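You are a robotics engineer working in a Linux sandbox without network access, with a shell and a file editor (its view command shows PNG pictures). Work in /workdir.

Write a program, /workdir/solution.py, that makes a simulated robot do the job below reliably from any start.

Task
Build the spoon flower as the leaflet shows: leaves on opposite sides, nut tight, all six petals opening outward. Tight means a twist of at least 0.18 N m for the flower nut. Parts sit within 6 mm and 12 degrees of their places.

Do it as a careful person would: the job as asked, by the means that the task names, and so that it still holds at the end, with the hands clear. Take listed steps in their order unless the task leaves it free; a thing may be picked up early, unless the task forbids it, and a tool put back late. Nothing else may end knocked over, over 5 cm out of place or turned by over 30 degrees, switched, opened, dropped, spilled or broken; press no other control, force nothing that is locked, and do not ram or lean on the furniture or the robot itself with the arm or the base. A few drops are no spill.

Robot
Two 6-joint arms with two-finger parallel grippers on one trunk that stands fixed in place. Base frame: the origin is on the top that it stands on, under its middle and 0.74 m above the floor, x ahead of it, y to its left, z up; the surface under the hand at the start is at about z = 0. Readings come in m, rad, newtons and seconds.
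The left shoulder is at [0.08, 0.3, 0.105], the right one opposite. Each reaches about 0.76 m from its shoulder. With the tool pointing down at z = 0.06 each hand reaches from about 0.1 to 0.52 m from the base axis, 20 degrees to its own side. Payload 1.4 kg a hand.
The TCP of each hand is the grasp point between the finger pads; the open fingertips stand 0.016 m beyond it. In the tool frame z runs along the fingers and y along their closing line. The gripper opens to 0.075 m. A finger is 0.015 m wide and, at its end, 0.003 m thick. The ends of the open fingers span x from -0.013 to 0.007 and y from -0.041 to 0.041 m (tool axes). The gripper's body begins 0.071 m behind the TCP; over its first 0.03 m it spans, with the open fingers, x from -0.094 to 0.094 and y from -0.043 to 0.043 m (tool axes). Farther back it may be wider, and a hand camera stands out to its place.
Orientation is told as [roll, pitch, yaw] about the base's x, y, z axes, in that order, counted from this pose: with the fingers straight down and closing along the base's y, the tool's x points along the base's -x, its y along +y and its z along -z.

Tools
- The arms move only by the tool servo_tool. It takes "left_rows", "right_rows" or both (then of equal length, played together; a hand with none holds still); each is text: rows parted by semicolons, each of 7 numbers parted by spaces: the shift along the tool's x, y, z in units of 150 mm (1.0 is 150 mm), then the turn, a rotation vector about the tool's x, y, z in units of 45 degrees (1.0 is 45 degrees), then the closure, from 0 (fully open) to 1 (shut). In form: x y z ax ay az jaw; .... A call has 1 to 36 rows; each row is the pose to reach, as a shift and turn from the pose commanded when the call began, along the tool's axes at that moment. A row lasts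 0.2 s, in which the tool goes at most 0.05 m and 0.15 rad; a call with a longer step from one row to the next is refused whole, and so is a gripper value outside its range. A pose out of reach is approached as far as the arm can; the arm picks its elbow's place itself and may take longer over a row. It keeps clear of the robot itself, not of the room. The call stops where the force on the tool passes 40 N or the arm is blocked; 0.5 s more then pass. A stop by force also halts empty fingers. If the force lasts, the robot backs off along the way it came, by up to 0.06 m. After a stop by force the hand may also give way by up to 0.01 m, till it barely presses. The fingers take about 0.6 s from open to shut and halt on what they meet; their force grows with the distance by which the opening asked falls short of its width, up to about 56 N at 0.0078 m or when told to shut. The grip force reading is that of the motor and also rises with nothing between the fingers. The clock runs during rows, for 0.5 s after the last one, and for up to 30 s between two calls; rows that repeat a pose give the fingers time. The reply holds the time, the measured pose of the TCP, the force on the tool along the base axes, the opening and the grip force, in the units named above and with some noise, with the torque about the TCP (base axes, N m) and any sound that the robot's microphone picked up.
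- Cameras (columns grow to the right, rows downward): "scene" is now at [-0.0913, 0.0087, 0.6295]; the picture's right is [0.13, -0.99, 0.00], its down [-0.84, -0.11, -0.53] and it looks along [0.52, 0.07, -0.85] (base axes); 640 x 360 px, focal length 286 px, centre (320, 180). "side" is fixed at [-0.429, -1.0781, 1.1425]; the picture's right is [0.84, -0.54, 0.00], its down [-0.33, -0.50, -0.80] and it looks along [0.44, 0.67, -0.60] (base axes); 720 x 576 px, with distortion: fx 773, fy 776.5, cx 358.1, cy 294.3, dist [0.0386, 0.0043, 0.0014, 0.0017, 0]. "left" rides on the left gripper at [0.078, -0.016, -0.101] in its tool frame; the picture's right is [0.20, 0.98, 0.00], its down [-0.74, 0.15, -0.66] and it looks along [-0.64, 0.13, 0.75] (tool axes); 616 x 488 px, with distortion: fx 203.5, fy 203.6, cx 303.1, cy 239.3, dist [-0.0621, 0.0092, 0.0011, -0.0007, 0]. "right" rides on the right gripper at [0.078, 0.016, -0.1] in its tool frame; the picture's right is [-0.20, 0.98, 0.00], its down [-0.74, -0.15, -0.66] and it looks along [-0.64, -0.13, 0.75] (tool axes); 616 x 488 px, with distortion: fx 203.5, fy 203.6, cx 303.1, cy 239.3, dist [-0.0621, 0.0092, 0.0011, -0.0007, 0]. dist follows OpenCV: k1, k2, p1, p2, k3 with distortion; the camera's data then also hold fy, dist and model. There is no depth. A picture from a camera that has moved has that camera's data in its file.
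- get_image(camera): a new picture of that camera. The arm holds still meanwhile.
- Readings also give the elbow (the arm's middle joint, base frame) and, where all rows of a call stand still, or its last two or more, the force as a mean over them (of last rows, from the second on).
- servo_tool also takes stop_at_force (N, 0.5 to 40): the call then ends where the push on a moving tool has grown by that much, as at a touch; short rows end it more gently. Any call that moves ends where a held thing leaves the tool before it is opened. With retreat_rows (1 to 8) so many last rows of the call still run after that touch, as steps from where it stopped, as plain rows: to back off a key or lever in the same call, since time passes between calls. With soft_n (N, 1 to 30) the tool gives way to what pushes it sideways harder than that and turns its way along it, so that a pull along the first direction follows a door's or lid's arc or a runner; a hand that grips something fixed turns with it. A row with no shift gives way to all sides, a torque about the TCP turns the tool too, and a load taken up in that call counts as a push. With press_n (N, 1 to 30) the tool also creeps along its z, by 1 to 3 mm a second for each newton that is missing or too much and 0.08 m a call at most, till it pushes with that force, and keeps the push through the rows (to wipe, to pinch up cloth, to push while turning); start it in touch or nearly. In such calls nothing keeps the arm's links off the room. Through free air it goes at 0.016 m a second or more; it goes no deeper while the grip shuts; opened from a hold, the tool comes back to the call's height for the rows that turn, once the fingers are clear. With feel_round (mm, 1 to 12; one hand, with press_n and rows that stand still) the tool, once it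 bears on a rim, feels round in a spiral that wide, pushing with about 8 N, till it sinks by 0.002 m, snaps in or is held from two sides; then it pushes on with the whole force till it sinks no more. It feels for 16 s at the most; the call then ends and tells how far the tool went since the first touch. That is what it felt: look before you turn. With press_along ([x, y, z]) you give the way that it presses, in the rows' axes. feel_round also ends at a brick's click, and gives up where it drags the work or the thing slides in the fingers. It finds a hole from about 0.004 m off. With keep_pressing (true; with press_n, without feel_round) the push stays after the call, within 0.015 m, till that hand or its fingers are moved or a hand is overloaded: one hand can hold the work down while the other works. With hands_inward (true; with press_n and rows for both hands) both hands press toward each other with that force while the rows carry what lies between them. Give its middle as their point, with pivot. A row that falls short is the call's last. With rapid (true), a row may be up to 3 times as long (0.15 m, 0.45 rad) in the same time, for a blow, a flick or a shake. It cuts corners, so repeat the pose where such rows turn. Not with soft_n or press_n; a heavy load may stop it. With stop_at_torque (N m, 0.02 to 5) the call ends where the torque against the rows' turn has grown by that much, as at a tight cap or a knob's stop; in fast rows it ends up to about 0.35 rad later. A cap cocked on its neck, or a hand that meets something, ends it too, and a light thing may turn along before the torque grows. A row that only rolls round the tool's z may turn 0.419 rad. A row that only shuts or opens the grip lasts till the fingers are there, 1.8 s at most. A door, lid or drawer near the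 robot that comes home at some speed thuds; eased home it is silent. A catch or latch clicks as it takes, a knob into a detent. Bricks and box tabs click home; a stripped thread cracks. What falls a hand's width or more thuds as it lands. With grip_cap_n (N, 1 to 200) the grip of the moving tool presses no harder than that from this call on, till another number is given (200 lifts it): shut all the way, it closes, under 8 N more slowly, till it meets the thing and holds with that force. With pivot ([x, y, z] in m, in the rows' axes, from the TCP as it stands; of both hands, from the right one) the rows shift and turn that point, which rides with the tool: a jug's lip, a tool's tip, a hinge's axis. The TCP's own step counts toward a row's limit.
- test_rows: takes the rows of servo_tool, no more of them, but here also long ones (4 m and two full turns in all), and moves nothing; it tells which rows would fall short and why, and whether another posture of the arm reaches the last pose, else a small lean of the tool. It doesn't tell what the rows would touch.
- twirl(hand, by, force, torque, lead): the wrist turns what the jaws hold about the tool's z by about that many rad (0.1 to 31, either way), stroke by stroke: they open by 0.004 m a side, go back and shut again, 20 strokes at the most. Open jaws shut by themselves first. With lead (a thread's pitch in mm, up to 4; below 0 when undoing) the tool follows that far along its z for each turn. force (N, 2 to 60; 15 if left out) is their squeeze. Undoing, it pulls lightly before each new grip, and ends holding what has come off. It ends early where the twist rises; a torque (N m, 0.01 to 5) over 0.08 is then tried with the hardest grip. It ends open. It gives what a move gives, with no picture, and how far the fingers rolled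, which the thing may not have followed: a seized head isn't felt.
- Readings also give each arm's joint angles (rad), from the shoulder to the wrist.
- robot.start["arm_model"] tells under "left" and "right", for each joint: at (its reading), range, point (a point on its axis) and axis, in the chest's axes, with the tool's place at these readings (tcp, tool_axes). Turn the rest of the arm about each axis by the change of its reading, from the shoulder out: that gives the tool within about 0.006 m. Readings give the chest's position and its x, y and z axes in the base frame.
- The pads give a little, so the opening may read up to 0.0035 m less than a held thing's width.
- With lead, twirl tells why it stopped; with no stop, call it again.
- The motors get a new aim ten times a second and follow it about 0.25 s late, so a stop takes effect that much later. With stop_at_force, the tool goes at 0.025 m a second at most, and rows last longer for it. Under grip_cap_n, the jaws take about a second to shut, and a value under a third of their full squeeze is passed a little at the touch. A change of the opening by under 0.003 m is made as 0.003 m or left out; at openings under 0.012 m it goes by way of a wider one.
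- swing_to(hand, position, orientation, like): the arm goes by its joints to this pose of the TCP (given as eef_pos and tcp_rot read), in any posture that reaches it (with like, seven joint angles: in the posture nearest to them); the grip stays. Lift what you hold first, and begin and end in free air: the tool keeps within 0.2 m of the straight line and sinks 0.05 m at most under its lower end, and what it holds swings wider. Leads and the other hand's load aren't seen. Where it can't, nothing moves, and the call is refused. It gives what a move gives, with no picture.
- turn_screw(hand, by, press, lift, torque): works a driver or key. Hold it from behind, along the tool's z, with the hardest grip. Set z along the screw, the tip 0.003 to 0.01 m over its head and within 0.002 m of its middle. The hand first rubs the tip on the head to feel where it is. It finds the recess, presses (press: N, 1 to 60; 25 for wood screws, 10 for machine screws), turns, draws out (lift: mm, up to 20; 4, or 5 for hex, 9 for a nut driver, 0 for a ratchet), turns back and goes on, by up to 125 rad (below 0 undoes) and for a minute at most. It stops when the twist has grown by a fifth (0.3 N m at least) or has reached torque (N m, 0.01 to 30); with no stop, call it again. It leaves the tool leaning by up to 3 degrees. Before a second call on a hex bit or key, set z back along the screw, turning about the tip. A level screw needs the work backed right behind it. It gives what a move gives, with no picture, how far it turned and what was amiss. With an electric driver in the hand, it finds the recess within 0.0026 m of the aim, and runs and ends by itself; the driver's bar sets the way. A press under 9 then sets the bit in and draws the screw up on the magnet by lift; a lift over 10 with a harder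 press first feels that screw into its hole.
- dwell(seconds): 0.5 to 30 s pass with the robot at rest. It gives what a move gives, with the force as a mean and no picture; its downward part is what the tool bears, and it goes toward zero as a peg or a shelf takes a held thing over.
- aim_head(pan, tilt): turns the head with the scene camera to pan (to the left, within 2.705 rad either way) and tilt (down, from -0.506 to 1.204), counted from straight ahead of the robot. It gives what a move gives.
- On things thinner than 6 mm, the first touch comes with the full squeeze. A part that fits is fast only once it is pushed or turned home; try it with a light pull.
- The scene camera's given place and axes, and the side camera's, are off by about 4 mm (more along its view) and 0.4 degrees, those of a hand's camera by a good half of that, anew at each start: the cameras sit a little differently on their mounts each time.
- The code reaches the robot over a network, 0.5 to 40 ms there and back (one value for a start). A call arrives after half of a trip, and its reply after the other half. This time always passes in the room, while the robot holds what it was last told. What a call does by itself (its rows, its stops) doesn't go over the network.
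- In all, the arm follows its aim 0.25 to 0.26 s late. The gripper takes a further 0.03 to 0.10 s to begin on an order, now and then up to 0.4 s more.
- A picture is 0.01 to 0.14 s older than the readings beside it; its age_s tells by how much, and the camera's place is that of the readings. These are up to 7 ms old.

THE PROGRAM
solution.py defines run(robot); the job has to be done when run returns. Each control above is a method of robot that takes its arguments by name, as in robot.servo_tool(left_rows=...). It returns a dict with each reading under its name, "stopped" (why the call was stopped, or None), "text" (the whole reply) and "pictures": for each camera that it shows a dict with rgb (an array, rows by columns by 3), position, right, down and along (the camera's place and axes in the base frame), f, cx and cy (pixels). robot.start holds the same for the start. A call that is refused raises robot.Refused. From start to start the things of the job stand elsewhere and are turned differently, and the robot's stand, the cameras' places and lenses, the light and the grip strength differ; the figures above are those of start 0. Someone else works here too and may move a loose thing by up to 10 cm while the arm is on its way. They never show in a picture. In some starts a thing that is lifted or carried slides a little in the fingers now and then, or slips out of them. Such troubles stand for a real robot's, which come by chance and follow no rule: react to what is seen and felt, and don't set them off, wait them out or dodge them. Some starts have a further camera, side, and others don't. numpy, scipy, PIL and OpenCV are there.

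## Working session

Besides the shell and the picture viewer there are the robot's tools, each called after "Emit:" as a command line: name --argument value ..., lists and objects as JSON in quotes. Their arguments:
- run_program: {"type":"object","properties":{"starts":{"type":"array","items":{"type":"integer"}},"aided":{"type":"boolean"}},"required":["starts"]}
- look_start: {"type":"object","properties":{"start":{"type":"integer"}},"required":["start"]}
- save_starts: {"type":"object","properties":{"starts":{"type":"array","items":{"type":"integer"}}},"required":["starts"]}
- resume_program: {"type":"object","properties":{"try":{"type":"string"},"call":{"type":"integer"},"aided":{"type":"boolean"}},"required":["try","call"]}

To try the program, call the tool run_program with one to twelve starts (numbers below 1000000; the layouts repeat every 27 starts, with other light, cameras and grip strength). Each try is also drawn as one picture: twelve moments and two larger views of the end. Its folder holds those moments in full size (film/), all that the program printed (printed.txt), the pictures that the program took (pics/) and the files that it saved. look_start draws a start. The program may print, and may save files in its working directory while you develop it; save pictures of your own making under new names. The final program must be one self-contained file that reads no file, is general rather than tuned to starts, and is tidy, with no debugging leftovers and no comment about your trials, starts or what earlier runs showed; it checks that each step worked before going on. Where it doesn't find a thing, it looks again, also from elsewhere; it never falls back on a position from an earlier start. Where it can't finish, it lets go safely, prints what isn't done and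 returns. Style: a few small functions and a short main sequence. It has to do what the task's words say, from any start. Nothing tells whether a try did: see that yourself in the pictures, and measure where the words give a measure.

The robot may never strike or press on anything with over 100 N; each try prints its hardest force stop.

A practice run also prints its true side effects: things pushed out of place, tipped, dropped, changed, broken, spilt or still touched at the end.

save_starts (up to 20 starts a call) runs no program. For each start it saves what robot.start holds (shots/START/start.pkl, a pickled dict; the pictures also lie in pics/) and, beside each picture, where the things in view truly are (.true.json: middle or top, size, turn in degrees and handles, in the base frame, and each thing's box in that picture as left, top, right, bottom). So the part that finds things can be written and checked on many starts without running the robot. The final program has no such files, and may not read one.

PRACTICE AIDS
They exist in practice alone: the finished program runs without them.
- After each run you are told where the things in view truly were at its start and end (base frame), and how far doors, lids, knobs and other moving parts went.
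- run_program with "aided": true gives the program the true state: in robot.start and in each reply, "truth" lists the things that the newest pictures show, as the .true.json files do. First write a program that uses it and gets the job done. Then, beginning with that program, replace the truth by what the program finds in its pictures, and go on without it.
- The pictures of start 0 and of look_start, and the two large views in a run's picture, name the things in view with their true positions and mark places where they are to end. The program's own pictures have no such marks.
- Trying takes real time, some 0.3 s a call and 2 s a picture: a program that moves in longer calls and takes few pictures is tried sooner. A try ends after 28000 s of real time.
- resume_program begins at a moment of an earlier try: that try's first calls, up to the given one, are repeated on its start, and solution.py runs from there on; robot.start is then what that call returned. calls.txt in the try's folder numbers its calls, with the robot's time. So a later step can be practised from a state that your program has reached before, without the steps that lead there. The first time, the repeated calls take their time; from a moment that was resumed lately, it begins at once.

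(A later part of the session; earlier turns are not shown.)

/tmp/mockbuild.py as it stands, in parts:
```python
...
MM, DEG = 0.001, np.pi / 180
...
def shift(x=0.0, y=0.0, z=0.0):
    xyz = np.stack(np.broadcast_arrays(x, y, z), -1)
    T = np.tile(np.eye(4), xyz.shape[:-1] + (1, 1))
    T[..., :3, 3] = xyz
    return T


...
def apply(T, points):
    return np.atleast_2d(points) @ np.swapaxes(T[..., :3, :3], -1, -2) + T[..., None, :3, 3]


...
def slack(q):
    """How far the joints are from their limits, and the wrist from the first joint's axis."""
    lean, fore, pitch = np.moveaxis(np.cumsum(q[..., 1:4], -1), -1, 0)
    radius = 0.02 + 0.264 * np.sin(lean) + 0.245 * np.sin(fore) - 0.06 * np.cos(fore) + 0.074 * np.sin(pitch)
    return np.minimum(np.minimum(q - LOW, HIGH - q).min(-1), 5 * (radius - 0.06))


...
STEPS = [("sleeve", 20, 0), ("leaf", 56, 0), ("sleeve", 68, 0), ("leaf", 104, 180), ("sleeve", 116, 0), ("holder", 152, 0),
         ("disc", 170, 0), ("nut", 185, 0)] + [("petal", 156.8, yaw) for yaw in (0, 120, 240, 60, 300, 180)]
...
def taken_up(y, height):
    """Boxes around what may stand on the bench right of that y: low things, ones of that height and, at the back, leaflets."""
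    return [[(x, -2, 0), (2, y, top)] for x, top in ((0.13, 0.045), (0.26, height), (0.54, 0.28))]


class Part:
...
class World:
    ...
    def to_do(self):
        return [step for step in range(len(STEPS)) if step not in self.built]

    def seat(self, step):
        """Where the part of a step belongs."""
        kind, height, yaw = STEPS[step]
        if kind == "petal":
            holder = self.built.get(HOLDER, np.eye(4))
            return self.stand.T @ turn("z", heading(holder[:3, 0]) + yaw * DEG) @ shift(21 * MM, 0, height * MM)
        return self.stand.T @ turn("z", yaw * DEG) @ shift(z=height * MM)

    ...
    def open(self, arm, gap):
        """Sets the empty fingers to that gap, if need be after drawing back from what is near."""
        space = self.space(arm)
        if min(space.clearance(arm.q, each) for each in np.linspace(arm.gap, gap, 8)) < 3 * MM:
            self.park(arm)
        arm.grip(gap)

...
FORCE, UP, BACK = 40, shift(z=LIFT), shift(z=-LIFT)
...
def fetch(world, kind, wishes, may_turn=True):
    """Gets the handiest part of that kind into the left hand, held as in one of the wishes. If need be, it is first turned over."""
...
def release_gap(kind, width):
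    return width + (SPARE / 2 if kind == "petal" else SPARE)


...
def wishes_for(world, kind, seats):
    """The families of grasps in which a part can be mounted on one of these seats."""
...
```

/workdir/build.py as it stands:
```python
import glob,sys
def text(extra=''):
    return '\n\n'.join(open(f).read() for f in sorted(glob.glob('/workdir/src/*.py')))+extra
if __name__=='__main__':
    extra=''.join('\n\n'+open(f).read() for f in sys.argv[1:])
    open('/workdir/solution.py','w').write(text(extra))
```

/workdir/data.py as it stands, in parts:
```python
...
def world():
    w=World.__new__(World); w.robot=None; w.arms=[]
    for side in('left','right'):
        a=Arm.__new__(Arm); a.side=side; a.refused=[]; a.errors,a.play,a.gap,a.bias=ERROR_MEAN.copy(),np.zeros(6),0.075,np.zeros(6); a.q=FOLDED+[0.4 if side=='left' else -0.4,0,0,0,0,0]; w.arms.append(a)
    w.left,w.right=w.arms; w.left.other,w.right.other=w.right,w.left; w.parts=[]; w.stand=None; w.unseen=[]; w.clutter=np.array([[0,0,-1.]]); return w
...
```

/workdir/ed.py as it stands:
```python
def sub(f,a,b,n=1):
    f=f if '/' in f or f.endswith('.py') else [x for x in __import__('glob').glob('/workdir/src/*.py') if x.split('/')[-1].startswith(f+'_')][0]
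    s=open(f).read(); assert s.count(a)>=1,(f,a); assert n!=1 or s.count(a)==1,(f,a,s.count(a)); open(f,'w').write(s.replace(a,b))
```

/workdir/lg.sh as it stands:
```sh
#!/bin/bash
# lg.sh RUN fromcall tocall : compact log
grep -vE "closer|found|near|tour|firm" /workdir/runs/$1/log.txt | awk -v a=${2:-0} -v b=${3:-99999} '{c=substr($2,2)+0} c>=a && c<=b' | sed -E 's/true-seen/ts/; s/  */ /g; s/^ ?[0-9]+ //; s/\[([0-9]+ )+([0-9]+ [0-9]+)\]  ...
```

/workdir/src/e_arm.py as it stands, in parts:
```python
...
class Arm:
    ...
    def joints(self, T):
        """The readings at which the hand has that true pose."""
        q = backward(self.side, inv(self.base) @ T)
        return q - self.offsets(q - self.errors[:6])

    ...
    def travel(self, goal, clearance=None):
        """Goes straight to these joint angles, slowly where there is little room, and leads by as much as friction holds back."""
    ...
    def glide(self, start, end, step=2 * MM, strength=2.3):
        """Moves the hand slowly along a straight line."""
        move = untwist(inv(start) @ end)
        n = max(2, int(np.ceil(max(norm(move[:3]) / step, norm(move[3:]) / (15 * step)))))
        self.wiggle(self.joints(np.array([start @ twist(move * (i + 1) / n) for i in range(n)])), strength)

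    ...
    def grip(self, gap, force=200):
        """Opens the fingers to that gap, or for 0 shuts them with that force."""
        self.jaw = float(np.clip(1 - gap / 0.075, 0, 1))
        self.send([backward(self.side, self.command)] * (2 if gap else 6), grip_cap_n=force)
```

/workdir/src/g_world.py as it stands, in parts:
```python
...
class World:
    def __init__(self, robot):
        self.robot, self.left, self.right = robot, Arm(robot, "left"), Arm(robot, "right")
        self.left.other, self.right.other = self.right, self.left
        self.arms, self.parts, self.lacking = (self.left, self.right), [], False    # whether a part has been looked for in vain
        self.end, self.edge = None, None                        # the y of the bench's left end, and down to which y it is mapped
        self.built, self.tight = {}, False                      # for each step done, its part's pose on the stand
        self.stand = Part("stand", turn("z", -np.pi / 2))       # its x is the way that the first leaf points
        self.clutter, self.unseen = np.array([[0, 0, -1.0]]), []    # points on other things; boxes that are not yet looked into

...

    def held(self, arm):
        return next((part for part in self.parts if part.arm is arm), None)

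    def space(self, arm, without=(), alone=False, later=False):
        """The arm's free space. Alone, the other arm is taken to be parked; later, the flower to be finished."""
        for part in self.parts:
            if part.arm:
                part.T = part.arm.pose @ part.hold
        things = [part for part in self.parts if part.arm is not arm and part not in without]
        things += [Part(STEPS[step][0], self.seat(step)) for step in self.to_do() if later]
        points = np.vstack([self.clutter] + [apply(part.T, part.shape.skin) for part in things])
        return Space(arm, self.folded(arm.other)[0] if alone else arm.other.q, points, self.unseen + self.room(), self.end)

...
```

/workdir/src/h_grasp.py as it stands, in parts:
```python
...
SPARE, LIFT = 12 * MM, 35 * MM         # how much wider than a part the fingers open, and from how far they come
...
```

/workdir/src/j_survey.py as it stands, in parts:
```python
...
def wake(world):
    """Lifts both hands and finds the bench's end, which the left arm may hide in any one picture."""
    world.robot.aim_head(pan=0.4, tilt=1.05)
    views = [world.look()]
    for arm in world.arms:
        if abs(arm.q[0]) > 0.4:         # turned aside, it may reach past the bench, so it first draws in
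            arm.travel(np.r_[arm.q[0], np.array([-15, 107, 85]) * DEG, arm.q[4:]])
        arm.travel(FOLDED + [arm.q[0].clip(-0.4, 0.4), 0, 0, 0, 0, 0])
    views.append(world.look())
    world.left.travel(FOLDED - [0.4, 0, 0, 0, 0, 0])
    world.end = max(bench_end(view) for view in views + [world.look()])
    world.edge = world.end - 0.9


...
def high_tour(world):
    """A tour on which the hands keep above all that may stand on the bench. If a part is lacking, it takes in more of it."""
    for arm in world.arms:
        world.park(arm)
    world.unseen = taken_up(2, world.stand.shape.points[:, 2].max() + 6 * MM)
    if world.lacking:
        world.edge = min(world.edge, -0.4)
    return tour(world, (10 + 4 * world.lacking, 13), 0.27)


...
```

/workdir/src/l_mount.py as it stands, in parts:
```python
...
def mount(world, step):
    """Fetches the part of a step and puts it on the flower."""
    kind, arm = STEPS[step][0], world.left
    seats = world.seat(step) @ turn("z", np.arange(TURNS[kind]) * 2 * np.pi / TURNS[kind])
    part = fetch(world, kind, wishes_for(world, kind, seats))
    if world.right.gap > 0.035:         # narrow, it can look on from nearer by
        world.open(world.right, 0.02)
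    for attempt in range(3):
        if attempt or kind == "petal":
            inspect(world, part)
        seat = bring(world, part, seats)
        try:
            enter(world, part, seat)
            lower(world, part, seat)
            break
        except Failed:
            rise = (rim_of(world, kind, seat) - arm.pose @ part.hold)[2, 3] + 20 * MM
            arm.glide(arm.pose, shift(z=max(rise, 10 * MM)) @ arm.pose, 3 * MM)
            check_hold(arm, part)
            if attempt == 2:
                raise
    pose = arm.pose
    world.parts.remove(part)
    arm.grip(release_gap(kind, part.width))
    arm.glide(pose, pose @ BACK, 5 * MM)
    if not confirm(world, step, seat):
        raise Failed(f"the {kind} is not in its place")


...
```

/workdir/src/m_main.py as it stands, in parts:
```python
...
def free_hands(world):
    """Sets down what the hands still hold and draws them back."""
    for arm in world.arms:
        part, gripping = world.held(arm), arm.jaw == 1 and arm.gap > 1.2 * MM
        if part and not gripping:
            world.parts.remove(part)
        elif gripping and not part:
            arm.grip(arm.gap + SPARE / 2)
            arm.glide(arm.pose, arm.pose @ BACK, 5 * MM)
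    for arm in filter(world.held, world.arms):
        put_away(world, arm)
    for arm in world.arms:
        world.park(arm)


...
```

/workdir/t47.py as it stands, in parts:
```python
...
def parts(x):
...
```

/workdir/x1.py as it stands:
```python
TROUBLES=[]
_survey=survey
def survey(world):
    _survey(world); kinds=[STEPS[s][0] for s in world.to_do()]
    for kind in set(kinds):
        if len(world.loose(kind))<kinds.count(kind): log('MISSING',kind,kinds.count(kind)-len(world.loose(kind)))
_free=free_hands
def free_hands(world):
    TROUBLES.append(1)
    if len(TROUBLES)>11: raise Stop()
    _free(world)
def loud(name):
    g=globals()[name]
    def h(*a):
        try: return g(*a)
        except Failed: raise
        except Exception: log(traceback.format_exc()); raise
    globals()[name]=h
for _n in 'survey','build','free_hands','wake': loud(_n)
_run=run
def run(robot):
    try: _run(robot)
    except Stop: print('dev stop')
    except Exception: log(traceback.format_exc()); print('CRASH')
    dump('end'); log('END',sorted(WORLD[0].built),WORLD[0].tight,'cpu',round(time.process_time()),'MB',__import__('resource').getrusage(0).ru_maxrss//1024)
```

View /workdir/runs/062_start186/film.png

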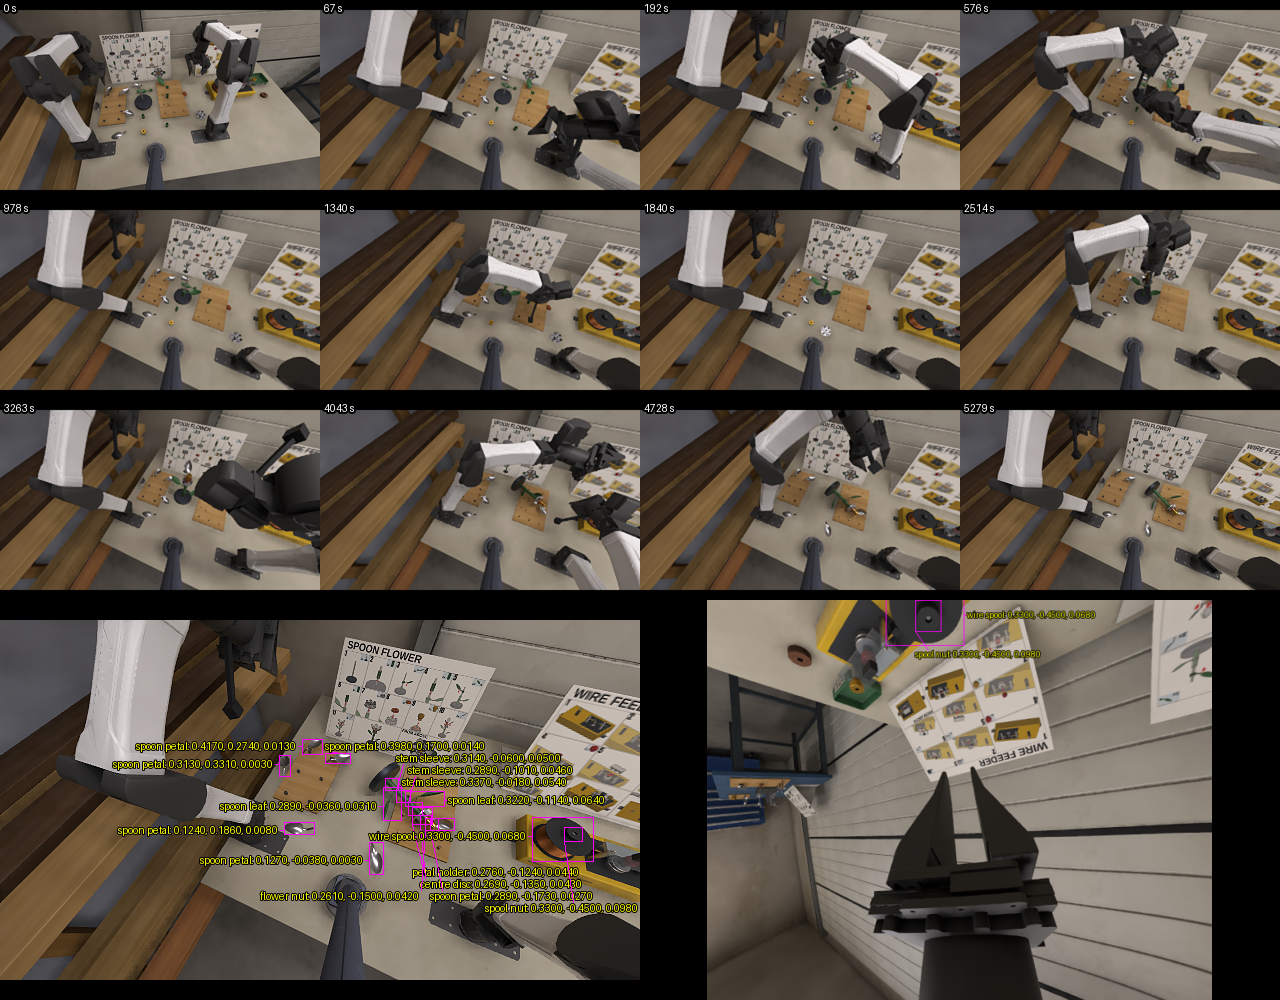

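```bash
cd /workdir && python3 - <<'E'
from ed import *
sub('j','''        if abs(arm.q[0]) > 0.4:         # turned aside, it may reach past the bench, so it first draws in
''','''        if abs(arm.q[0]) > 0.4:         # turned aside, it may be under something past the bench, so it first draws in, level
            arm.travel(arm.joints(shift(0, -0.07 * np.sign(arm.q[0]), -3 * MM) @ arm.pose))
''')
sub('j','''    world.unseen = taken_up(2, world.stand.shape.points[:, 2].max() + 6 * MM)
''','''    world.unseen = taken_up(2, max(apply(part.T, part.shape.points)[:, 2].max() for part in [world.stand] + world.coming()) + 6 * MM)
''')
sub('g','''        things += [Part(STEPS[step][0], self.seat(step)) for step in self.to_do() if later]
        points = np.vstack([self.clutter] + [apply(part.T, part.shape.skin) for part in things])''','''        points = np.vstack([self.clutter] + [apply(part.T, part.shape.skin) for part in things + self.coming(later)])''')
sub('g','''    def held(self, arm):''','''    def coming(self, later=False):
        """The parts that may be on the flower without having been seen there, or all that will later be."""
        return [Part(STEPS[step][0], self.seat(step)) for step in self.to_do() if later or step == self.unsure]

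    def held(self, arm):''')
sub('g','''        self.stand = Part("stand", turn''','''        self.unsure = None                                      # the step whose part has been let go of last
        self.stand = Part("stand", turn''')
sub('l','''    pose = arm.pose
    world.parts.remove(part)
    arm.grip(release_gap(kind, part.width))
    arm.glide(pose, pose @ BACK, 5 * MM)
''','''    world.parts.remove(part)
    world.unsure = step
    arm.let_go(release_gap(kind, part.width), LIFT)
''')
sub('l','''    part = fetch(world, kind, wishes_for(world, kind, seats))
''','''    world.unsure = None
    part = fetch(world, kind, wishes_for(world, kind, seats))
''')
sub('m','''            arm.grip(arm.gap + SPARE / 2)
            arm.glide(arm.pose, arm.pose @ BACK, 5 * MM)
''','''            arm.let_go(arm.gap + SPARE / 2, LIFT)
''')
open('src/e_arm.py','a').write('''
    def let_go(self, gap, back):
        """Opens the fingers to that gap and draws the hand straight back by that much, or as far as the arm can."""
        way = self.pose @ shift(z=-np.linspace(0, back, 8))
        self.grip(gap)
        self.glide(way[0], way[np.flatnonzero(slack(self.joints(way)) > 0).max(initial=0)], 5 * MM)
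''')
E
tail -12 src/e_arm.py; W=200 ./lg.sh 062_start183 1100 1720
```

```text
        self.send([self.q])

    def grip(self, gap, force=200):
        """Opens the fingers to that gap, or for 0 shuts them with that force."""
        self.jaw = float(np.clip(1 - gap / 0.075, 0, 1))
        self.send([backward(self.side, self.command)] * (2 if gap else 6), grip_cap_n=force)

    def let_go(self, gap, back):
        """Opens the fingers to that gap and draws the hand straight back by that much, or as far as the arm can."""
        way = self.pose @ shift(z=-np.linspace(0, back, 8))
        self.grip(gap)
        self.glide(way[0], way[np.flatnonzero(slack(self.joints(way)) > 0).max(initial=0)], 5 * MM)
c1106 v161 closed [65 64] gap 6.0 moved [-0.43 1.28 -0.25 0.54 0.94 0.29] miss [-0.67 0. 0.2 ]
c1124 v165 inspect [57 56 56 57 55 56 57 55 54] hold [-1.7 2.1 3.3 7. 1. 2.4] ts [-2.52 1.79 -0.63] yaw -9.0/-17 tilt 82/79.7 25
c1128 v165 enter [ 44.09 -20.43 103.48 73.9 31.41 -71.11]
c1138 v168 [56 63] [-1.45 -0.69 9.28 0.58 -1.48 4.8 ] hold [ 1. -3.1 1.2 0.3 -2. -4.8] ts [-0.3 -0.1 -0.41] yaw -151.0/-149 tilt 1/1.6
c1145 v171 [61 59] [ 0.66 0.96 3.88 0.71 -0.17 -0.49] hold [ 0. 0.3 -0.5 -0. 0.6 -0. ] ts [-0.44 -0. -0.55] yaw -156.0/-154 tilt 0/0.7
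c1150 v174 [58 61] [ 0.4 0.45 3.61 0.11 -0.27 0.1 ] hold [-0. 0.1 0. -0. -0.2 -0. ] ts [ 0.22 -0.07 -0.32] yaw -155.0/-153 tilt 1/0.3
c1153 v174 P [-1.2 -0.2 -0.7]
c1157 v177 [61 66] [ 0.85 -0.06 -2.59 -0.03 -0.28 -0.1 ] hold [ 0.1 -0.5 0.6 -0. 0.3 -0. ] ts [-0.16 -0.3 -0.12] yaw -155.0/-154 tilt 1/0.3
c1159 v177 lowered [ 0.6 0.57 -0.91 0. -0.18 -0.18] [1.4 0.6]
c1169 v179 mounted 175
c1169 v179 MOUNT 10 petal
c1169 v179 take left petal [114.27 492.09 3.09] tilt 2 rel 60 merit 11.5
c1181 v180 closed [57 57] gap 34.3 moved [-0.37 -0.21 -0.39 0.15 0.16 -0.47] miss [-0.49 0. 1.74]
c1199 v184 inspect [69 70 69 69 69 69 69 69 68] hold [ 0.2 1.5 -0.9 -3.7 2.3 -0.2] ts [-1.59 0.86 -2.39] yaw -55.0/-51 tilt 61/63.8 23
c1203 v184 enter [33.72 -5.07 97.52 57.91 56.79 52.8 ]
c1215 v187 [67 75] [ 1.53 -1.31 9.15 -1.26 -2.05 -2.68] hold [-0.2 -1.3 -0.5 2.8 -2. 0.3] ts [ 0.05 -0.78 -0.48] yaw -37.0/-36 tilt 3/2.4
c1225 v190 [68 72] [-0.1 -0.15 3.59 -0.02 0.12 -0.04] hold [0.6 0.4 0.2 0. 0.1 0. ] ts [-0.5 -0.9 -1.16] yaw -34.0/-34 tilt 0/0.1
c1228 v190 P [-0.2 1.1 -1.3]
c1234 v193 [67 73] [-0.54 0.19 -2.76 -0.06 0.27 0.32] hold [-0.3 -0.5 0.4 0. -0.1 -0. ] ts [ 0.51 -0.51 -0.76] yaw -34.0/-33 tilt 1/0.3
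c1236 v193 lowered [ 0.29 -0.05 -0.18 0.14 0.16 0.04] [-0.1 0.8]
c1245 v195 mounted 111
c1245 v195 MOUNT 11 petal
c1245 v195 better place left 1 
c1245 v195 take left petal [ 98.84 635.91 3.23] tilt 44 rel 102 merit 7.9
c1256 v196 closed [60 60] gap 5.0 moved [ 0.18 -1.21 0.07 0.3 -0.02 -0.25] miss [0.37 0. 0.8 ]
c1257 v196 put left [377.28 65.04 0.38]
c1266 v196 take right petal [419.53 50.58 3.16] tilt 38 rel 96 merit 11.8
c1283 v197 closed [66 66] gap 5.3 moved [-0.07 0.29 -0.09 -0.53 -0.02 0.36] miss [-0.4 0. -0.03]
c1284 v197 hand over
c1284 v197 meeting 15 [256.24 101.28 118.9 ] rel 85 0.007 0
c1302 v198 closed [55 66] gap 6.3 moved [-0.96 -2.66 -1.6 -1.91 -0.28 1.76] miss [ 0.03 -0. 1.42]
c1326 v202 inspect [57 57 52 55 57 57 54 53 54] hold [-0.7 -0.2 1.4 2.8 2.9 -2.8] ts [-1.23 0.87 -1.75] yaw 10.0/10 tilt 44/43.4 38
c1329 v202 enter [ -2.45 -51.02 147.13 2.6 -57.97 -42.94]
c1338 v205 [58 36] [ 0.5 -1.87 9.54 0.46 0.14 -0.38] hold [ 0.2 0.5 2.8 0. 0.6 -0. ] ts [ 0.81 -2.23 -1.11] yaw 146.0/146 tilt 0/0.5
c1346 v208 [57 33] [-1.09 -2.23 3.95 -2.27 0.4 0.65] hold [ 0.6 -0.1 -0.5 0.8 -2.1 -0.4] ts [-0.36 -1.93 -0.38] yaw 147.0/147 tilt 1/2.3
c1356 v211 [58 42] [ 0.76 5.98 2.06 3.59 -1.88 -5.21] hold [ 0.6 -1. 1.3 2. 5.7 2.1] ts [-0. -1.13 0.81] yaw 146.0/141 tilt 2/4.0
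c1366 v214 [52 40] [ 0.7 -2.7 4.34 -1.74 0.07 4.72] hold [-0. 0.3 -1.8 -2.6 -4.3 -0.4] ts [ 0.2 -0.21 0.12] yaw 151.0/151 tilt 2/1.7
c1377 v217 [57 45] [ 0.67 5.79 1.13 3.35 -1.15 -6.09] hold [2.2 0.1 1.9 3. 6.2 1.4] ts [0.11 1.38 1.99] yaw 147.0/140 tilt 1/3.5
c1380 v217 P [-0. 0.2 -1.3]
c1387 v220 [52 37] [ 1.53 -4.74 -1.25 -4.88 -1.07 4.07] hold [-0.9 -0.9 -3.3 0. -6.5 -0. ] ts [0.11 0.61 0.46] yaw 153.0/151 tilt 3/5.0
c1390 v220 P [0.5 0.7 1.6]
c1397 v223 [53 35] [-0.92 -2.87 -1.19 -1.3 0.25 0.99] hold [ 0.2 -0.8 -0.1 -0. -1.2 0. ] ts [ 0.04 0.06 -0.32] yaw 149.0/147 tilt 3/1.3
c1406 v226 [57 45] [ 0.81 0.04 4.56 -0.83 -0.1 0.48] hold [-0.9 0.6 -1.3 -0. -1. -0. ] ts [ 0.64 1.25 -1.2 ] yaw 148.0/147 tilt 4/0.8
c1417 v229 [58 48] [ 0.6 -0.17 3.96 0.06 -0.2 0.05] hold [ 0. -0.2 0.2 -0. -0. -0. ] ts [ 0.88 -0.41 -0.64] yaw 147.0/146 tilt 5/0.2
c1420 v229 P [-0.3 0.3 -0.1]
c1426 v232 [61 53] [-0.9 6.43 -1.71 5.2 -0.15 -0.89] hold [ 1. -1.2 -0.4 -2.3 4.5 -0. ] ts [0.21 2.8 0.22] yaw 147.0/146 tilt 5/5.2
c1429 v232 P [ 0.4 -0.2 0.6]
c1434 v235 [49 27] [ 2.2 -6.08 -0.4 -4.72 -0.44 3.93] hold [-2.9 0.1 -1.6 0. -6.4 -0. ] ts [ 0.21 0.76 -1.18] yaw 148.0/150 tilt 3/4.7
c1446 v238 FAILED in the petal has swung in the grip ['measure'] [49 48 49 49 47 48 48 36] []
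c1468 v242 inspect [57 57 52 52 53 57 57 56 55] hold [-3.8 2.4 -2.2 -0.9 -7.6 -3. ] ts [-2.36 1.07 -1.35] yaw -5.0/-5 tilt 8/8.3 33
c1472 v242 enter [ -2.71 -51.23 147.55 1.95 -59.02 -42.39]
c1481 v245 [52 42] [ 1.34 0.02 9.11 0.62 -0.1 -0.39] hold [-0. 1.2 1.2 0. 0.7 0. ] ts [ 0.37 -0.14 -0.76] yaw 146.0/146 tilt 1/0.6
c1486 v248 [54 35] [-0.05 -1.37 4.12 -0.87 -0.05 0.68] hold [ 0.1 -0.4 -0.1 0. -1.2 -0. ] ts [ 0.22 -0.39 -1.75] yaw 146.0/147 tilt 1/0.9
c1494 v251 [53 36] [-1.14 7.11 5.29 5.83 0.45 -4.26] hold [ 0.6 -1.1 2. -0. 7.4 0. ] ts [-0.32 2.02 -0.46] yaw 146.0/142 tilt 1/5.8
c1501 v254 [58 45] [ 2.97 -5.53 3.84 -7.14 -1.53 2.02] hold [-0.3 1.3 -3.1 2.8 -7.1 0.7] ts [ 0.11 0.94 -0.64] yaw 150.0/149 tilt 5/7.3
c1510 v257 [55 33] [ 0.04 -0.17 4.97 -0.28 -0.11 0.17] hold [-0.2 -0.2 -0.5 -0. -0.4 -0. ] ts [ 1.61 1.1 -1.62] yaw 148.0/147 tilt 2/0.3
c1513 v257 P [-0.9 -0.3 -2.2]
c1518 v260 [51 36] [-1.98 6.31 -1.66 4.72 2.15 -1.93] hold [-0.4 -0.8 0.5 -0.8 4.9 -2.6] ts [ 1.45 3.44 -3. ] yaw 148.0/145 tilt 3/5.2
c1521 v260 P [ 1.3 -2.2 -1.9]
c1526 v263 [59 44] [-2.7 8.33 -5.26 4.34 -0.04 -3.51] hold [-0. -0.4 -0.6 0.1 4.7 -0.3] ts [ 1.54 5.08 -3.21] yaw 147.0/143 tilt 3/4.3
c1535 v266 [56 45] [ 1.29 -0.44 3.64 -0.09 0.08 0.27] hold [-0.2 1.1 0.4 -0. -0.2 0. ] ts [ 1.56 4.03 -2.22] yaw 151.0/147 tilt 4/0.1
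c1544 v269 [48 30] [-0.22 2.28 5.26 0.92 -0.11 -0.53] hold [-0.6 -1.5 -1.1 0. 1.1 0. ] ts [ 1.17 5.41 -3.9 ] yaw 151.0/146 tilt 4/0.9
c1551 v272 [55 37] [ 0.41 0.75 4. 0.38 -0.11 -0.16] hold [ 0.1 0.3 -0.1 0. 0.4 0. ] ts [ 1.12 6.19 -3.65] yaw 151.0/146 tilt 5/0.4
c1559 v275 [59 43] [ 0.42 0.94 3.14 0.56 0.15 -0.32] hold [0.6 0.9 0.1 0. 0.7 0. ] ts [ 1.28 6.11 -2.69] yaw 151.0/146 tilt 5/0.6
c1562 v275 P [-1.4 0.7 1.6]
c1567 v278 [57 45] [-0.72 2.65 2.6 3.47 3.15 -1.24] hold [-0.5 0.3 2.1 -1.1 4.2 -2. ] ts [ 1.64 6.21 -2.95] yaw 152.0/145 tilt 5/4.7
c1576 v281 [58 41] [ 0.82 0.5 3.7 -0.4 0.32 0.22] hold [ 0.7 0.7 -0.7 0. -0.5 0. ] ts [ 1.92 7.15 -2.2 ] yaw 153.0/147 tilt 10/0.5
c1579 v281 P [-1.9 1. 3.9]
c1583 v284 [62 51] [ 6.17 -9.91 1.13 -5.62 -2.87 3.23] hold [ 1.2 -0.6 2.1 1. -6.3 3.5] ts [ 0.24 1.56 -1.48] yaw 153.0/150 tilt 9/6.3
c1593 v287 [56 46] [ 0.21 3.45 2.85 0.49 -0.55 -0.25] hold [-0.5 -0.1 -1.6 -0. 0.4 -0. ] ts [ 1.14 3.63 -1.66] yaw 150.0/146 tilt 3/0.7
c1600 v290 [59 38] [ 0.98 -0.47 4.19 -1.09 -0.33 0.87] hold [-0.6 -0.1 0.1 0. -1.4 -0. ] ts [ 0.54 3.07 -1.91] yaw 150.0/147 tilt 3/1.1
c1608 v293 [53 49] [ 0.16 1.14 2.32 0.09 -0.11 -0.1 ] hold [1. 0.7 0.3 0. 0. 0. ] ts [ 1.25 2.84 -0.97] yaw 149.0/146 tilt 2/0.1
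c1611 v293 P [-0.4 0.4 2.1]
c1616 v296 [59 46] [-1.62 5.3 2.61 0.15 0.21 0.02] hold [-0.8 -2.4 -4.2 0. 0.2 -0. ] ts [ 2.25 7.17 -2.15] yaw 149.0/146 tilt 2/0.3
c1626 v299 [54 40] [-3.25 0.17 5.62 -0.19 0.25 -0.05] hold [ 0.5 -1.1 -1. -0. -0.1 -0. ] ts [ 1.18 7.96 -3.14] yaw 149.0/146 tilt 2/0.3
c1634 v302 [56 36] [-1.7 -0.32 4.18 0.05 -0.01 0.03] hold [ 0.1 -0.4 0.4 -0. 0.1 0. ] ts [-0.02 7.67 -3.79] yaw 149.0/146 tilt 2/0.1
c1637 v302 P [-1.4 0.8 -4.3]
c1641 v305 [51 48] [-0.86 12.01 -5.44 7.14 -0.5 -4.45] hold [ 1. -1.7 -1.8 -0. 8.1 -0. ] ts [ 1.55 13.55 -3.96] yaw 149.0/142 tilt 3/7.2
c1644 v305 P [-2.5 0.6 4.9]
c1648 v308 [59 42] [ 1.85 -9.45 6.51 -8.45 3.43 3.13] hold [-4.1 2. 0.6 1.9 -8.2 -1.8] ts [ 2.31 8.55 -4.33] yaw 154.0/149 tilt 9/9.1
c1657 v311 [57 41] [-1.77 6.71 2.66 4.61 0.58 -3.01] hold [ 2.5 0.2 -1.7 -0. 5.5 -0. ] ts [ 2.78 11.98 -4.89] yaw 151.0/143 tilt 3/4.6
c1666 v314 [51 28] [-3.15 4.7 8.01 3.63 3.05 -1.66] hold [-2.7 -1.9 -0.7 -1. 4.2 -3.1] ts [ 2.55 16.09 -7.38] yaw 154.0/145 tilt 6/4.7
c1674 v317 [57 33] [-1.8 0.6 14.28 1.12 4.24 -2.59] hold [-1.1 1.3 1.9 0.2 3.3 -2.1] ts [ 2.75 15.57 -7.25] yaw 155.0/144 tilt 10/4.4
c1674 v317 FAILED in enter the left arm does not reach that far ['enter', 'settle', 'wiggle'] [] []
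c1692 v321 inspect [39 40 37 38 39 40 40 40 40] hold [ 4.4 4.7 2.1 -1.1 -36.2 8.3] ts [-3.67 2.91 0.91] yaw -71.0/-83 tilt 111/103.6 40
c1696 v321 enter [ 11.43 -46.44 132.44 27.57 -35.65 -51.87]
c1708 v324 FAILED in the petal has swung in the grip ['measure'] [58 58 57 53 56 54 57 63] []
c1709 v324 put left [176.76 90.67 1.46]
```

```bash
cd /workdir && cat t73.py; python3 build.py dev2.py x1.py && OMP_NUM_THREADS=1 timeout 200 python3 show.py 062_start183 203 217 0.06 3 && echo ok
```

```text
"""replay the measures of a kind: t73.py 'PAT' kind [variant file]"""
from show import *
import re,data
G=sys.modules[measure.__module__].__dict__ if measure.__module__ in sys.modules else measure.__globals__
G=measure.__globals__
if len(sys.argv)>3: exec(open(sys.argv[3]).read(),G)
ALL=[]
for f in sorted(glob.glob(f'runs/{sys.argv[1]}')):
    seqs=[];pv=0
    for l in open(f+'/log.txt'):
        m=re.match(r' *\d+ c(\d+) v(\d+) (.*)',l)
        if not m: continue
        v=int(m[2]); t=m[3].strip()
        if t.startswith('MOUNT'): step,kind=t.split()[1:3]
        if t.startswith('enter') and kind==sys.argv[2]: seqs.append((step,[]))
        if t.startswith('measure') and kind==sys.argv[2]: seqs[-1][1].append(range(pv,v))
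        pv=v
    for step,seq in seqs:
        hold=None; E=[]
        for ns in seq[:8]:
            W=[load_view(f,n) for n in ns]; w=W[0][0]; views=[v for _,v in W]; p=w.held(w.left)
            if hold is not None: p.hold=hold
            it=iter(views); w.look=lambda a:next(it); w.follow=lambda *a:None
            try: T=G['measure'](w,p,[w.right.pose]*(len(ns)-1))
            except Failed as e: E.append([99,99,99,99]); continue
            hold=p.hold; S=pickle.load(open(f'{f}/view{ns[0]}.pkl','rb'))[4]['truth']+pickle.load(open(f'{f}/view{ns[-1]}.pkl','rb'))[4]['truth']
            mid=apply(T,p.shape.middle)[0]; t=min((t for t in S if NAME.get(t['name'])==p.kind),key=lambda t:norm(mid-t['centre']),default=None); st=[t for t in S if t['name']=='flower stand']
            if t and st and norm(mid-t['centre'])<0.02: E.append(np.r_[(t['centre']-mid+apply(w.stand.T,[0,0,0.0945])[0]-st[0]['centre'])/MM,np.arccos(T[2,2].clip(-1,1))/DEG-t['tilt']])
        E=np.array(E).reshape(-1,4)
        if len(E): ALL.append(E); print(f[5:],step,' '.join(f'{np.hypot(*e[:2]):.1f}' for e in E),'sd',E.std(0).round(1),flush=True)
E=np.vstack(ALL); print('ALL rms',np.sqrt((E**2).mean(0)).round(2),'mean',E.mean(0).round(2),'>2.5mm',(np.hypot(E[:,0],E[:,1])>2.5).sum(),'of',len(E),'sd',np.mean([e.std(0) for e in ALL],0).round(2))
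ok
```

View /workdir/v/a.png

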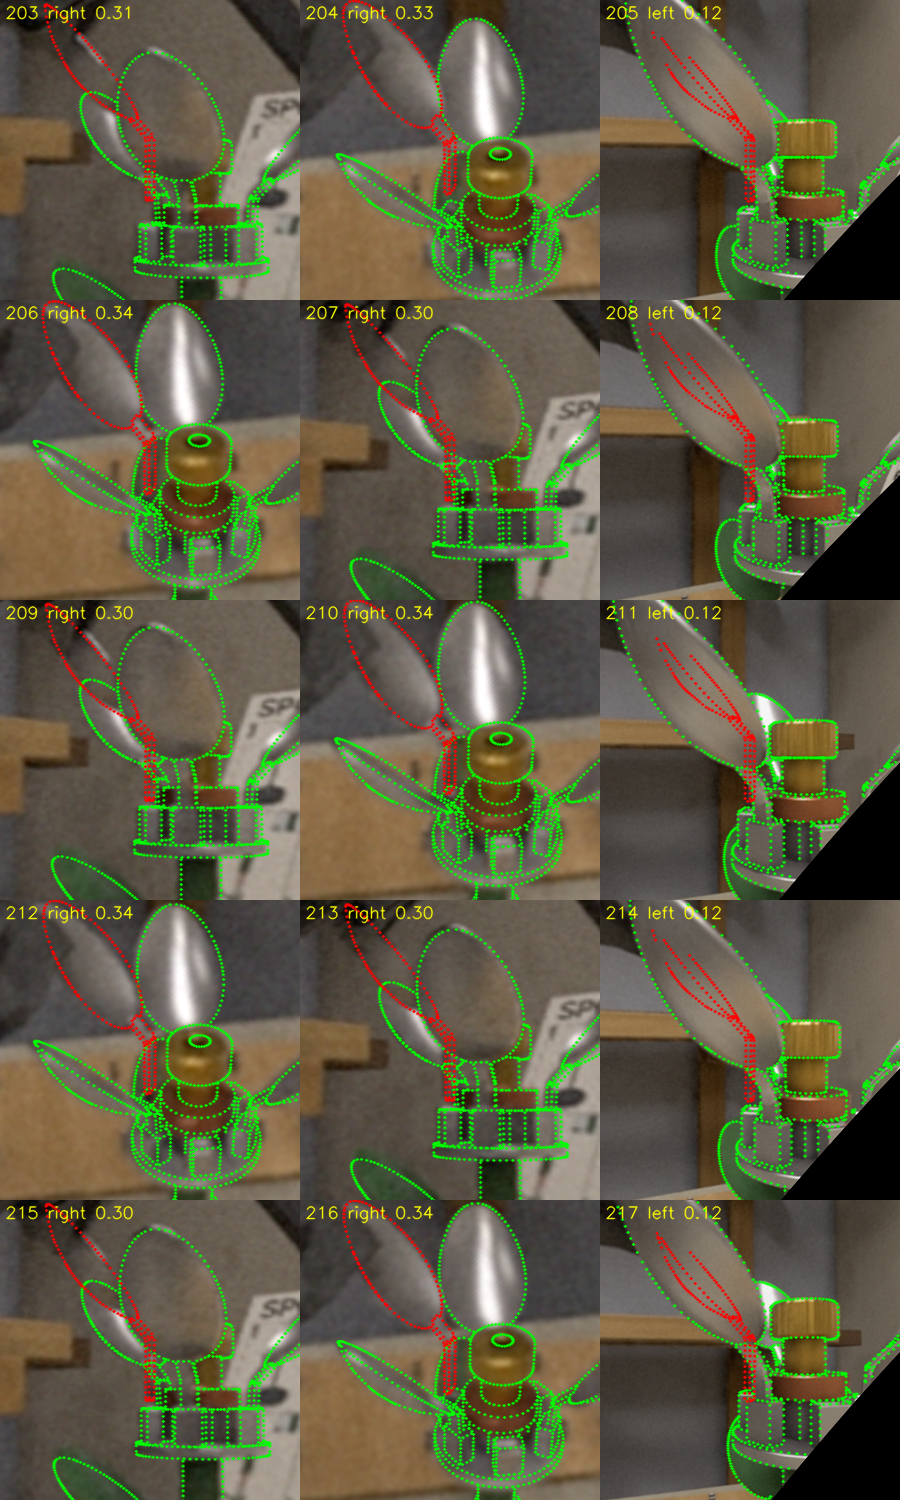

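```bash
cd /workdir && cat src/d_fit.py; W=200 ./lg.sh 062_start183 2560 2840 | cut -c1-170
```

```text
# ---------------------------------------------------------------- fitting shapes to the edges in pictures

TONES = np.float32([[0.25, 0.5, 0.25], [2, -2, 0], [1, 1, -2]]).T


def tones(view):
    """Lightness and two colour channels, all independent of the exposure."""
    return cv2.transform(np.log(cv2.GaussianBlur(view.smooth, (0, 0), 0.6), dtype=np.float32), TONES.T)


def sample(image, pixels):
    flat = pixels.reshape(-1, 2).astype(np.float32)
    flat = np.pad(flat, ((0, -len(flat) % 512 or 512 * (not len(flat))), (0, 0))).reshape(-1, 512, 2)
    values = cv2.remap(image, flat, None, cv2.INTER_LINEAR, borderMode=cv2.BORDER_REPLICATE)
    return values.reshape(flat.size // 2, -1)[:pixels.size // 2].reshape(pixels.shape[:-1] + image.shape[2:])


def outline(shape, T, view, screens=()):
    """Points (in the shape's frame) of the edges that the view shows, and their outward normals in the picture."""
    eye = apply(inv(T), view.eye)[0]
    point, along, left, right = np.swapaxes(shape.edges, 0, 1)
    a, b = ((eye - point) * left).sum(1) > 0, ((eye - point) * right).sum(1) > 0
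    keep = (a != b) | (a & b & ((left * right).sum(1) < 0.7))
    point, along = point[keep], along[keep] * np.where(a[keep], -1, 1)[:, None]
    keep = view.inside(view.project(apply(T, point)))
    for solid in shape.solids:
        keep &= ~solid.hides(eye, point, -0.1 * MM)
    for solids, S in list(screens) + ([(hand_solids(view.gap), view.hand)] if view.arm else []):
        for solid in solids:
            keep &= ~solid.hides(apply(inv(S), view.eye)[0], apply(inv(S) @ T, point), 0.8 * MM)
    point, along = point[keep], along[keep]
    step = view.project(apply(T, point + along * MM)) - view.project(apply(T, point))
    return point, unit(step)[:, ::-1] * [1, -1]


def nearest_edges(view, pixels, normals, reach):
    """How far along its normal each pixel is from an edge, and how clear that edge is (0 to 1)."""
    offsets = np.arange(-reach - 1, reach + 1.01, 0.5)
    strip = sample(view.smooth, pixels[:, None] + offsets[:, None] * normals[:, None]).astype(np.float32)
    offsets, slope = offsets[1:-1], norm((strip[:, 2:] - strip[:, :-2]) / strip.mean(1, keepdims=True) @ TONES, axis=-1)
    peak = (slope[:, 1:-1] >= slope[:, :-2]) & (slope[:, 1:-1] >= slope[:, 2:])
    merit = peak * np.sqrt(slope[:, 1:-1]) * np.exp(-0.7 * (offsets[1:-1] / reach) ** 2)
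    i, k = np.arange(len(pixels)), merit.argmax(1) + 1
    before, at, after = slope[i, k - 1], slope[i, k], slope[i, k + 1]
    between = np.clip(0.5 * (before - after) / (before - 2 * at + after - 1e-9), -0.5, 0.5)
    return offsets[k] + 0.5 * between, peak[i, k - 1] * at ** 2 / (at ** 2 + 0.04 ** 2)


@functools.lru_cache(4)
def edge_maps(view):
    """For eight directions, how clearly (0 to 255) each pixel lies on an edge across it. In the dark, grain mimics edges."""
    tone, maps, most = cv2.transform(np.log(view.smooth, dtype=np.float32), TONES.T), [], 0
    faint = 0.05 ** 2 + (2.6 * FINE / view.smooth[..., 1].astype(np.float32)) ** 2
    y, x = np.mgrid[-2:3, -2:3]
    for angle in np.arange(8) * np.pi / 8:
        across, along = np.cos(angle) * x + np.sin(angle) * y, np.cos(angle) * y - np.sin(angle) * x
        kernel = across * np.exp(-across ** 2 - along ** 2 / 4)
        sharp = cv2.transform(cv2.filter2D(tone, -1, kernel / (kernel * across).sum()) ** 2, np.ones((1, 3))) + 1e-9
        peak = cv2.dilate(sharp, np.uint8((abs(along) < 0.6) & (abs(across) < 1.5)))
        maps.append((255 * sharp / (sharp + faint) * (sharp / peak) ** 2, sharp))
        most = np.maximum(most, sharp)
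    return np.array([np.uint8(clear * ((sharp / most) ** 2) ** 2) for clear, sharp in maps])


def shifted_edges(view, pixels, normals, reach):
    """The same for the one shift of all the pixels that lays them best on edges."""
    shifts = np.mgrid[-reach:reach + 1, -reach:reach + 1].reshape(2, -1)
    shifts, maps = shifts[:, norm(shifts, axis=0) <= reach], edge_maps(view)
    direction = np.round(heading(normals) * 8 / np.pi).astype(int) % 8
    at = np.ravel_multi_index((direction, *pixels.round().astype(int).T[::-1]), maps.shape, mode="clip")
    met = maps.take(at[:, None] + [1, maps.shape[2]] @ shifts, mode="clip")
    best = (met.sum(0) * (1 - 0.25 * (norm(shifts, axis=0) / reach) ** 2)).argmax()
    return normals @ shifts[:, best], met[:, best] / 255


def colour_edges(view, pixels, outward, reach, colour):
    """The same for the edges at which that colour ends."""
    width = 5 if reach > 15 else 3
    offsets = np.arange(-reach - width, reach + width + 1)
    strip = sample(view.colours, (pixels[:, None] + offsets[:, None] * outward[:, None]).round())
    strip = np.minimum(strip, STEEL) == min(list(COLOURS).index(colour), STEEL)     # all greys count as one
    drop = ndimage.correlate1d(strip / width, [1] * width + [0] + [-1] * width)[:, width:-width]
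    best = (drop - 0.2 * (offsets[width:-width] / reach) ** 2).argmax(1)
    return offsets[width + best], (drop[np.arange(len(best)), best] > 0.7) * view.shows(pixels) * 0.3


def evidence(shape, T, view, reach, screens=(), colour=None):
    """Normal equations for the twist that takes the shape's edges to those in the picture, and how well each is met."""
    points, normals = outline(shape, T, view, screens)
    points = apply(T, points)
    pixels = view.project(points)
    finder = nearest_edges if reach <= 5 else shifted_edges
    if reach > 5 and colour and hasattr(view, "colours"):
        finder = functools.partial(colour_edges, colour=colour)
    miss, clear = finder(view, pixels, normals, reach)
    stray = miss / (0.35 * reach) * (finder is not shifted_edges)
    pull = ((view.project(points + 1e-5 * np.eye(3)[:, None]) - pixels) * normals).sum(-1).T / 1e-5
    J = np.c_[pull, np.cross(points, pull)]
    density = min(1, view.f[0] * 2 * MM / norm(T[:3, 3] - view.eye))
    trust = density * clear / (1 + stray ** 2) ** 2 / (0.4 * reach) ** 2
    return J.T @ (J * trust[:, None]), J.T @ (trust * miss), clear * np.exp(-0.5 * (miss / 0.6) ** 2)


def fit(shape, T, views, spread, reaches=(4, 3, 2, 2, 1.5, 1.5), screens=(), loose=0.7 * MM, colour=None, frame=None):
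    """Refines a pose. The spread tells how far it may move along and about the frame's axes, or else its own.
    Each camera may be off by loose across its ray, and then by more along it, since a thing's size tells little of
    its distance. Returns the pose and how well each of its edge points is met."""
    start, offsets, middle = T, np.zeros((len(views), 3)), apply(T, shape.edges[:, 0].mean(0))[0]
    axes = adjoint(np.eye(4) if frame is None else inv(T) @ frame) * spread
    rays = [(middle - view.eye) * (0.05 if loose else 0) for view in views]
    doubts = [(loose + 1e-6) ** 2 * np.eye(3) + np.outer(ray, ray) for ray in rays]
    weight = inv(block_diag(axes @ axes.T, *doubts))
    for reach in reaches:
        H, g, found = weight.copy(), -weight @ np.r_[untwist(inv(start) @ T), offsets.ravel()], [np.zeros(1)]
        for k, view in enumerate(views):
            seen = shift(*offsets[k]) @ T
            A, b, met = evidence(shape, seen, view, reach, screens, colour)
            M = np.c_[adjoint(seen), np.kron(np.eye(len(views))[k], np.eye(6, 3))]
            H, g, found = H + M.T @ A @ M, g + M.T @ b, found + [met]
        change = np.linalg.solve(H, g)
        T, offsets = T @ twist(change[:6]), offsets + change[6:].reshape(-1, 3)
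    return T, np.concatenate(found)


def best_fit(shape, starts, views, spread, *more, **options):
    """The best of the fits from several poses."""
    return max((fit(shape, T, views, spread, *more, **options) for T in starts), key=lambda each: (each[1] - 0.25).sum())


def search(shape, T, views, spread, *more, frame=None, **options):
    """The best fit from that pose and from random ones within the spread, and then from others ever nearer to it."""
    frame = T if frame is None else frame
    for scale in 1, 0.6, 0.3:
        starts = [T] + [frame @ twist(jolt) @ inv(frame) @ T for jolt in RNG.normal(0, scale, (8, 6)) * spread]
        T, met = best_fit(shape, starts, views, spread, *more, frame=frame, **options)
    return T, met


def calibrate(world, views, things, reaches):
    """Adjusts the things' poses and the arms' errors together till all pictures agree.
    Once a part has been mounted with them, the errors stay as they are."""
    arms, starts = world.arms, [thing.T for thing in things]
    means = [arm.errors if world.built else ERROR_MEAN for arm in arms]
    blocks = [error_weight(arm.side) * (1e8 if world.built else 1) for arm in arms] + [np.diag(JOINT_NOISE ** -2)] * len(views)
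    blocks += [np.diag(thing.spread ** -2) for thing in things]
    weight, cuts = block_diag(*blocks), np.cumsum([len(block) for block in blocks])[:-1]
    column = dict(zip([*arms, *views, *things], np.split(np.arange(len(weight)), cuts)))
    for reach in reaches:
        state = np.concatenate([arm.errors - mean for arm, mean in zip(arms, means)] + [view.noise for view in views]
                               + [untwist(inv(start) @ thing.T) for start, thing in zip(starts, things)])
        H, g = weight.copy(), -weight @ state
        for view in views:
            motion = view.motion()
            for thing in things:
                if norm(thing.middle - view.eye) < 0.55:
                    A, b, _ = evidence(thing.shape, thing.T, view, reach, colour=KINDS[thing.kind][0] if reach > 12 else None)
                    M, k = np.c_[-motion, adjoint(thing.T)], np.r_[column[view.arm], column[view], column[thing]]
                    H[np.ix_(k, k)] += M.T @ A @ M
                    g[k] += M.T @ b
        change = np.linalg.solve(H, g)
        for arm in arms:
            arm.errors = arm.errors + change[column[arm]]
        for view in views:
            view.noise = view.noise + change[column[view]]
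            view.place()
        for thing in things:
            thing.T = thing.T @ twist(change[column[thing]])
c2562 v600 FAILED in the petal has swung in the grip ['measure'] [48 40 45 41 46 45 36 36] []
c2563 v600 put left [175.17 -78.1 0.97]
c2647 v623 fixtures 16
c2710 v640 SURVEY stand [356.53 394.56 0.15] yaw -89 pe68/1/0 pe66/0/0 pe61/2/0 208
c2710 v640 MOUNT 11 petal
c2710 v640 take right petal [233.77 -92.49 3.5 ] tilt 44 rel 102 merit 11.9
c2723 v641 closed [63 64] gap 5.0 moved [ 0.57 0.38 1.41 0.45 -0.23 -0.01] miss [ 1.55 0. -0.24]
c2724 v641 hand over
c2724 v641 meeting 15 [188.88 26.91 133.61] rel 85 0.007 0
c2741 v642 closed [62 62] gap 6.5 moved [-0.1 -2.66 -0.78 -2.23 -0.29 1.63] miss [-0.55 -0. 1.03]
c2760 v646 inspect [55 54 54 52 44 55 56 53 54] hold [ 0.1 -1.2 1.2 3.4 2.8 -1.6] ts [-1.02 1.59 -1.24] yaw 89.0/88 tilt 35/34.3 23
c2765 v646 enter [ -2.42 -50.44 147.12 3.46 -58.52 -44.65]
c2772 v649 [60 42] [ 2.76 -2.11 8.93 1.48 0.29 -1.17] hold [-0.7 2.6 4.4 0. 1.9 -0. ] ts [ 1.1 -3.54 0.58] yaw 147.0/145 tilt 1/1.5
c2780 v652 [56 47] [ 1.25 -6.92 1.35 -1.92 -1.1 3.49] hold [ 1.3 1. 2.7 -1.7 -3.7 0.9] ts [-0.48 -6.9 2.69] yaw 148.0/150 tilt 1/2.2
c2786 v655 [47 35] [ 1.2 -0.42 4.68 0.31 0.05 -0.37] hold [-1.2 0.8 1. 0. 0.5 -0. ] ts [-0.79 -8.3 2.73] yaw 145.0/146 tilt 2/0.3
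c2794 v658 [53 32] [-0.51 5.49 5.72 4.02 0.19 -3.16] hold [-1.7 -1.1 0.5 -0. 5.1 -0. ] ts [-0.87 -6.31 2.87] yaw 145.0/143 tilt 2/4.0
c2802 v661 [52 30] [ 0.88 -6.54 1.41 -3.39 0.15 4.14] hold [ 2. 1.6 0.9 -1. -5.3 -0.6] ts [-0.25 -8.79 3.14] yaw 148.0/151 tilt 4/3.4
c2805 v661 P [-0.5 -0.5 -7.4]
c2809 v664 [49 35] [-1.26 9.94 -9.13 3.49 -1.91 -2.41] hold [ 1.1 -3.5 -4. 0. 3.3 0. ] ts [-0.83 -2.9 1.95] yaw 144.0/144 tilt 1/4.0
c2812 v664 P [ 1. -2.4 -7.8]
c2816 v667 [56 39] [ 1.17 2.83 -10.42 2.45 -3.58 3.92] hold [-2.1 -2.8 -0.8 -5. -1.9 1.4] ts [-1.06 -4.22 0.61] yaw 143.0/150 tilt 1/4.3
c2817 v667 lowered [-0.23 0.62 -1.2 0.28 -0.42 -0.12] [0.4]
c2834 v671 FAILED in mount the petal is not in its place ['mount'] [] []
```

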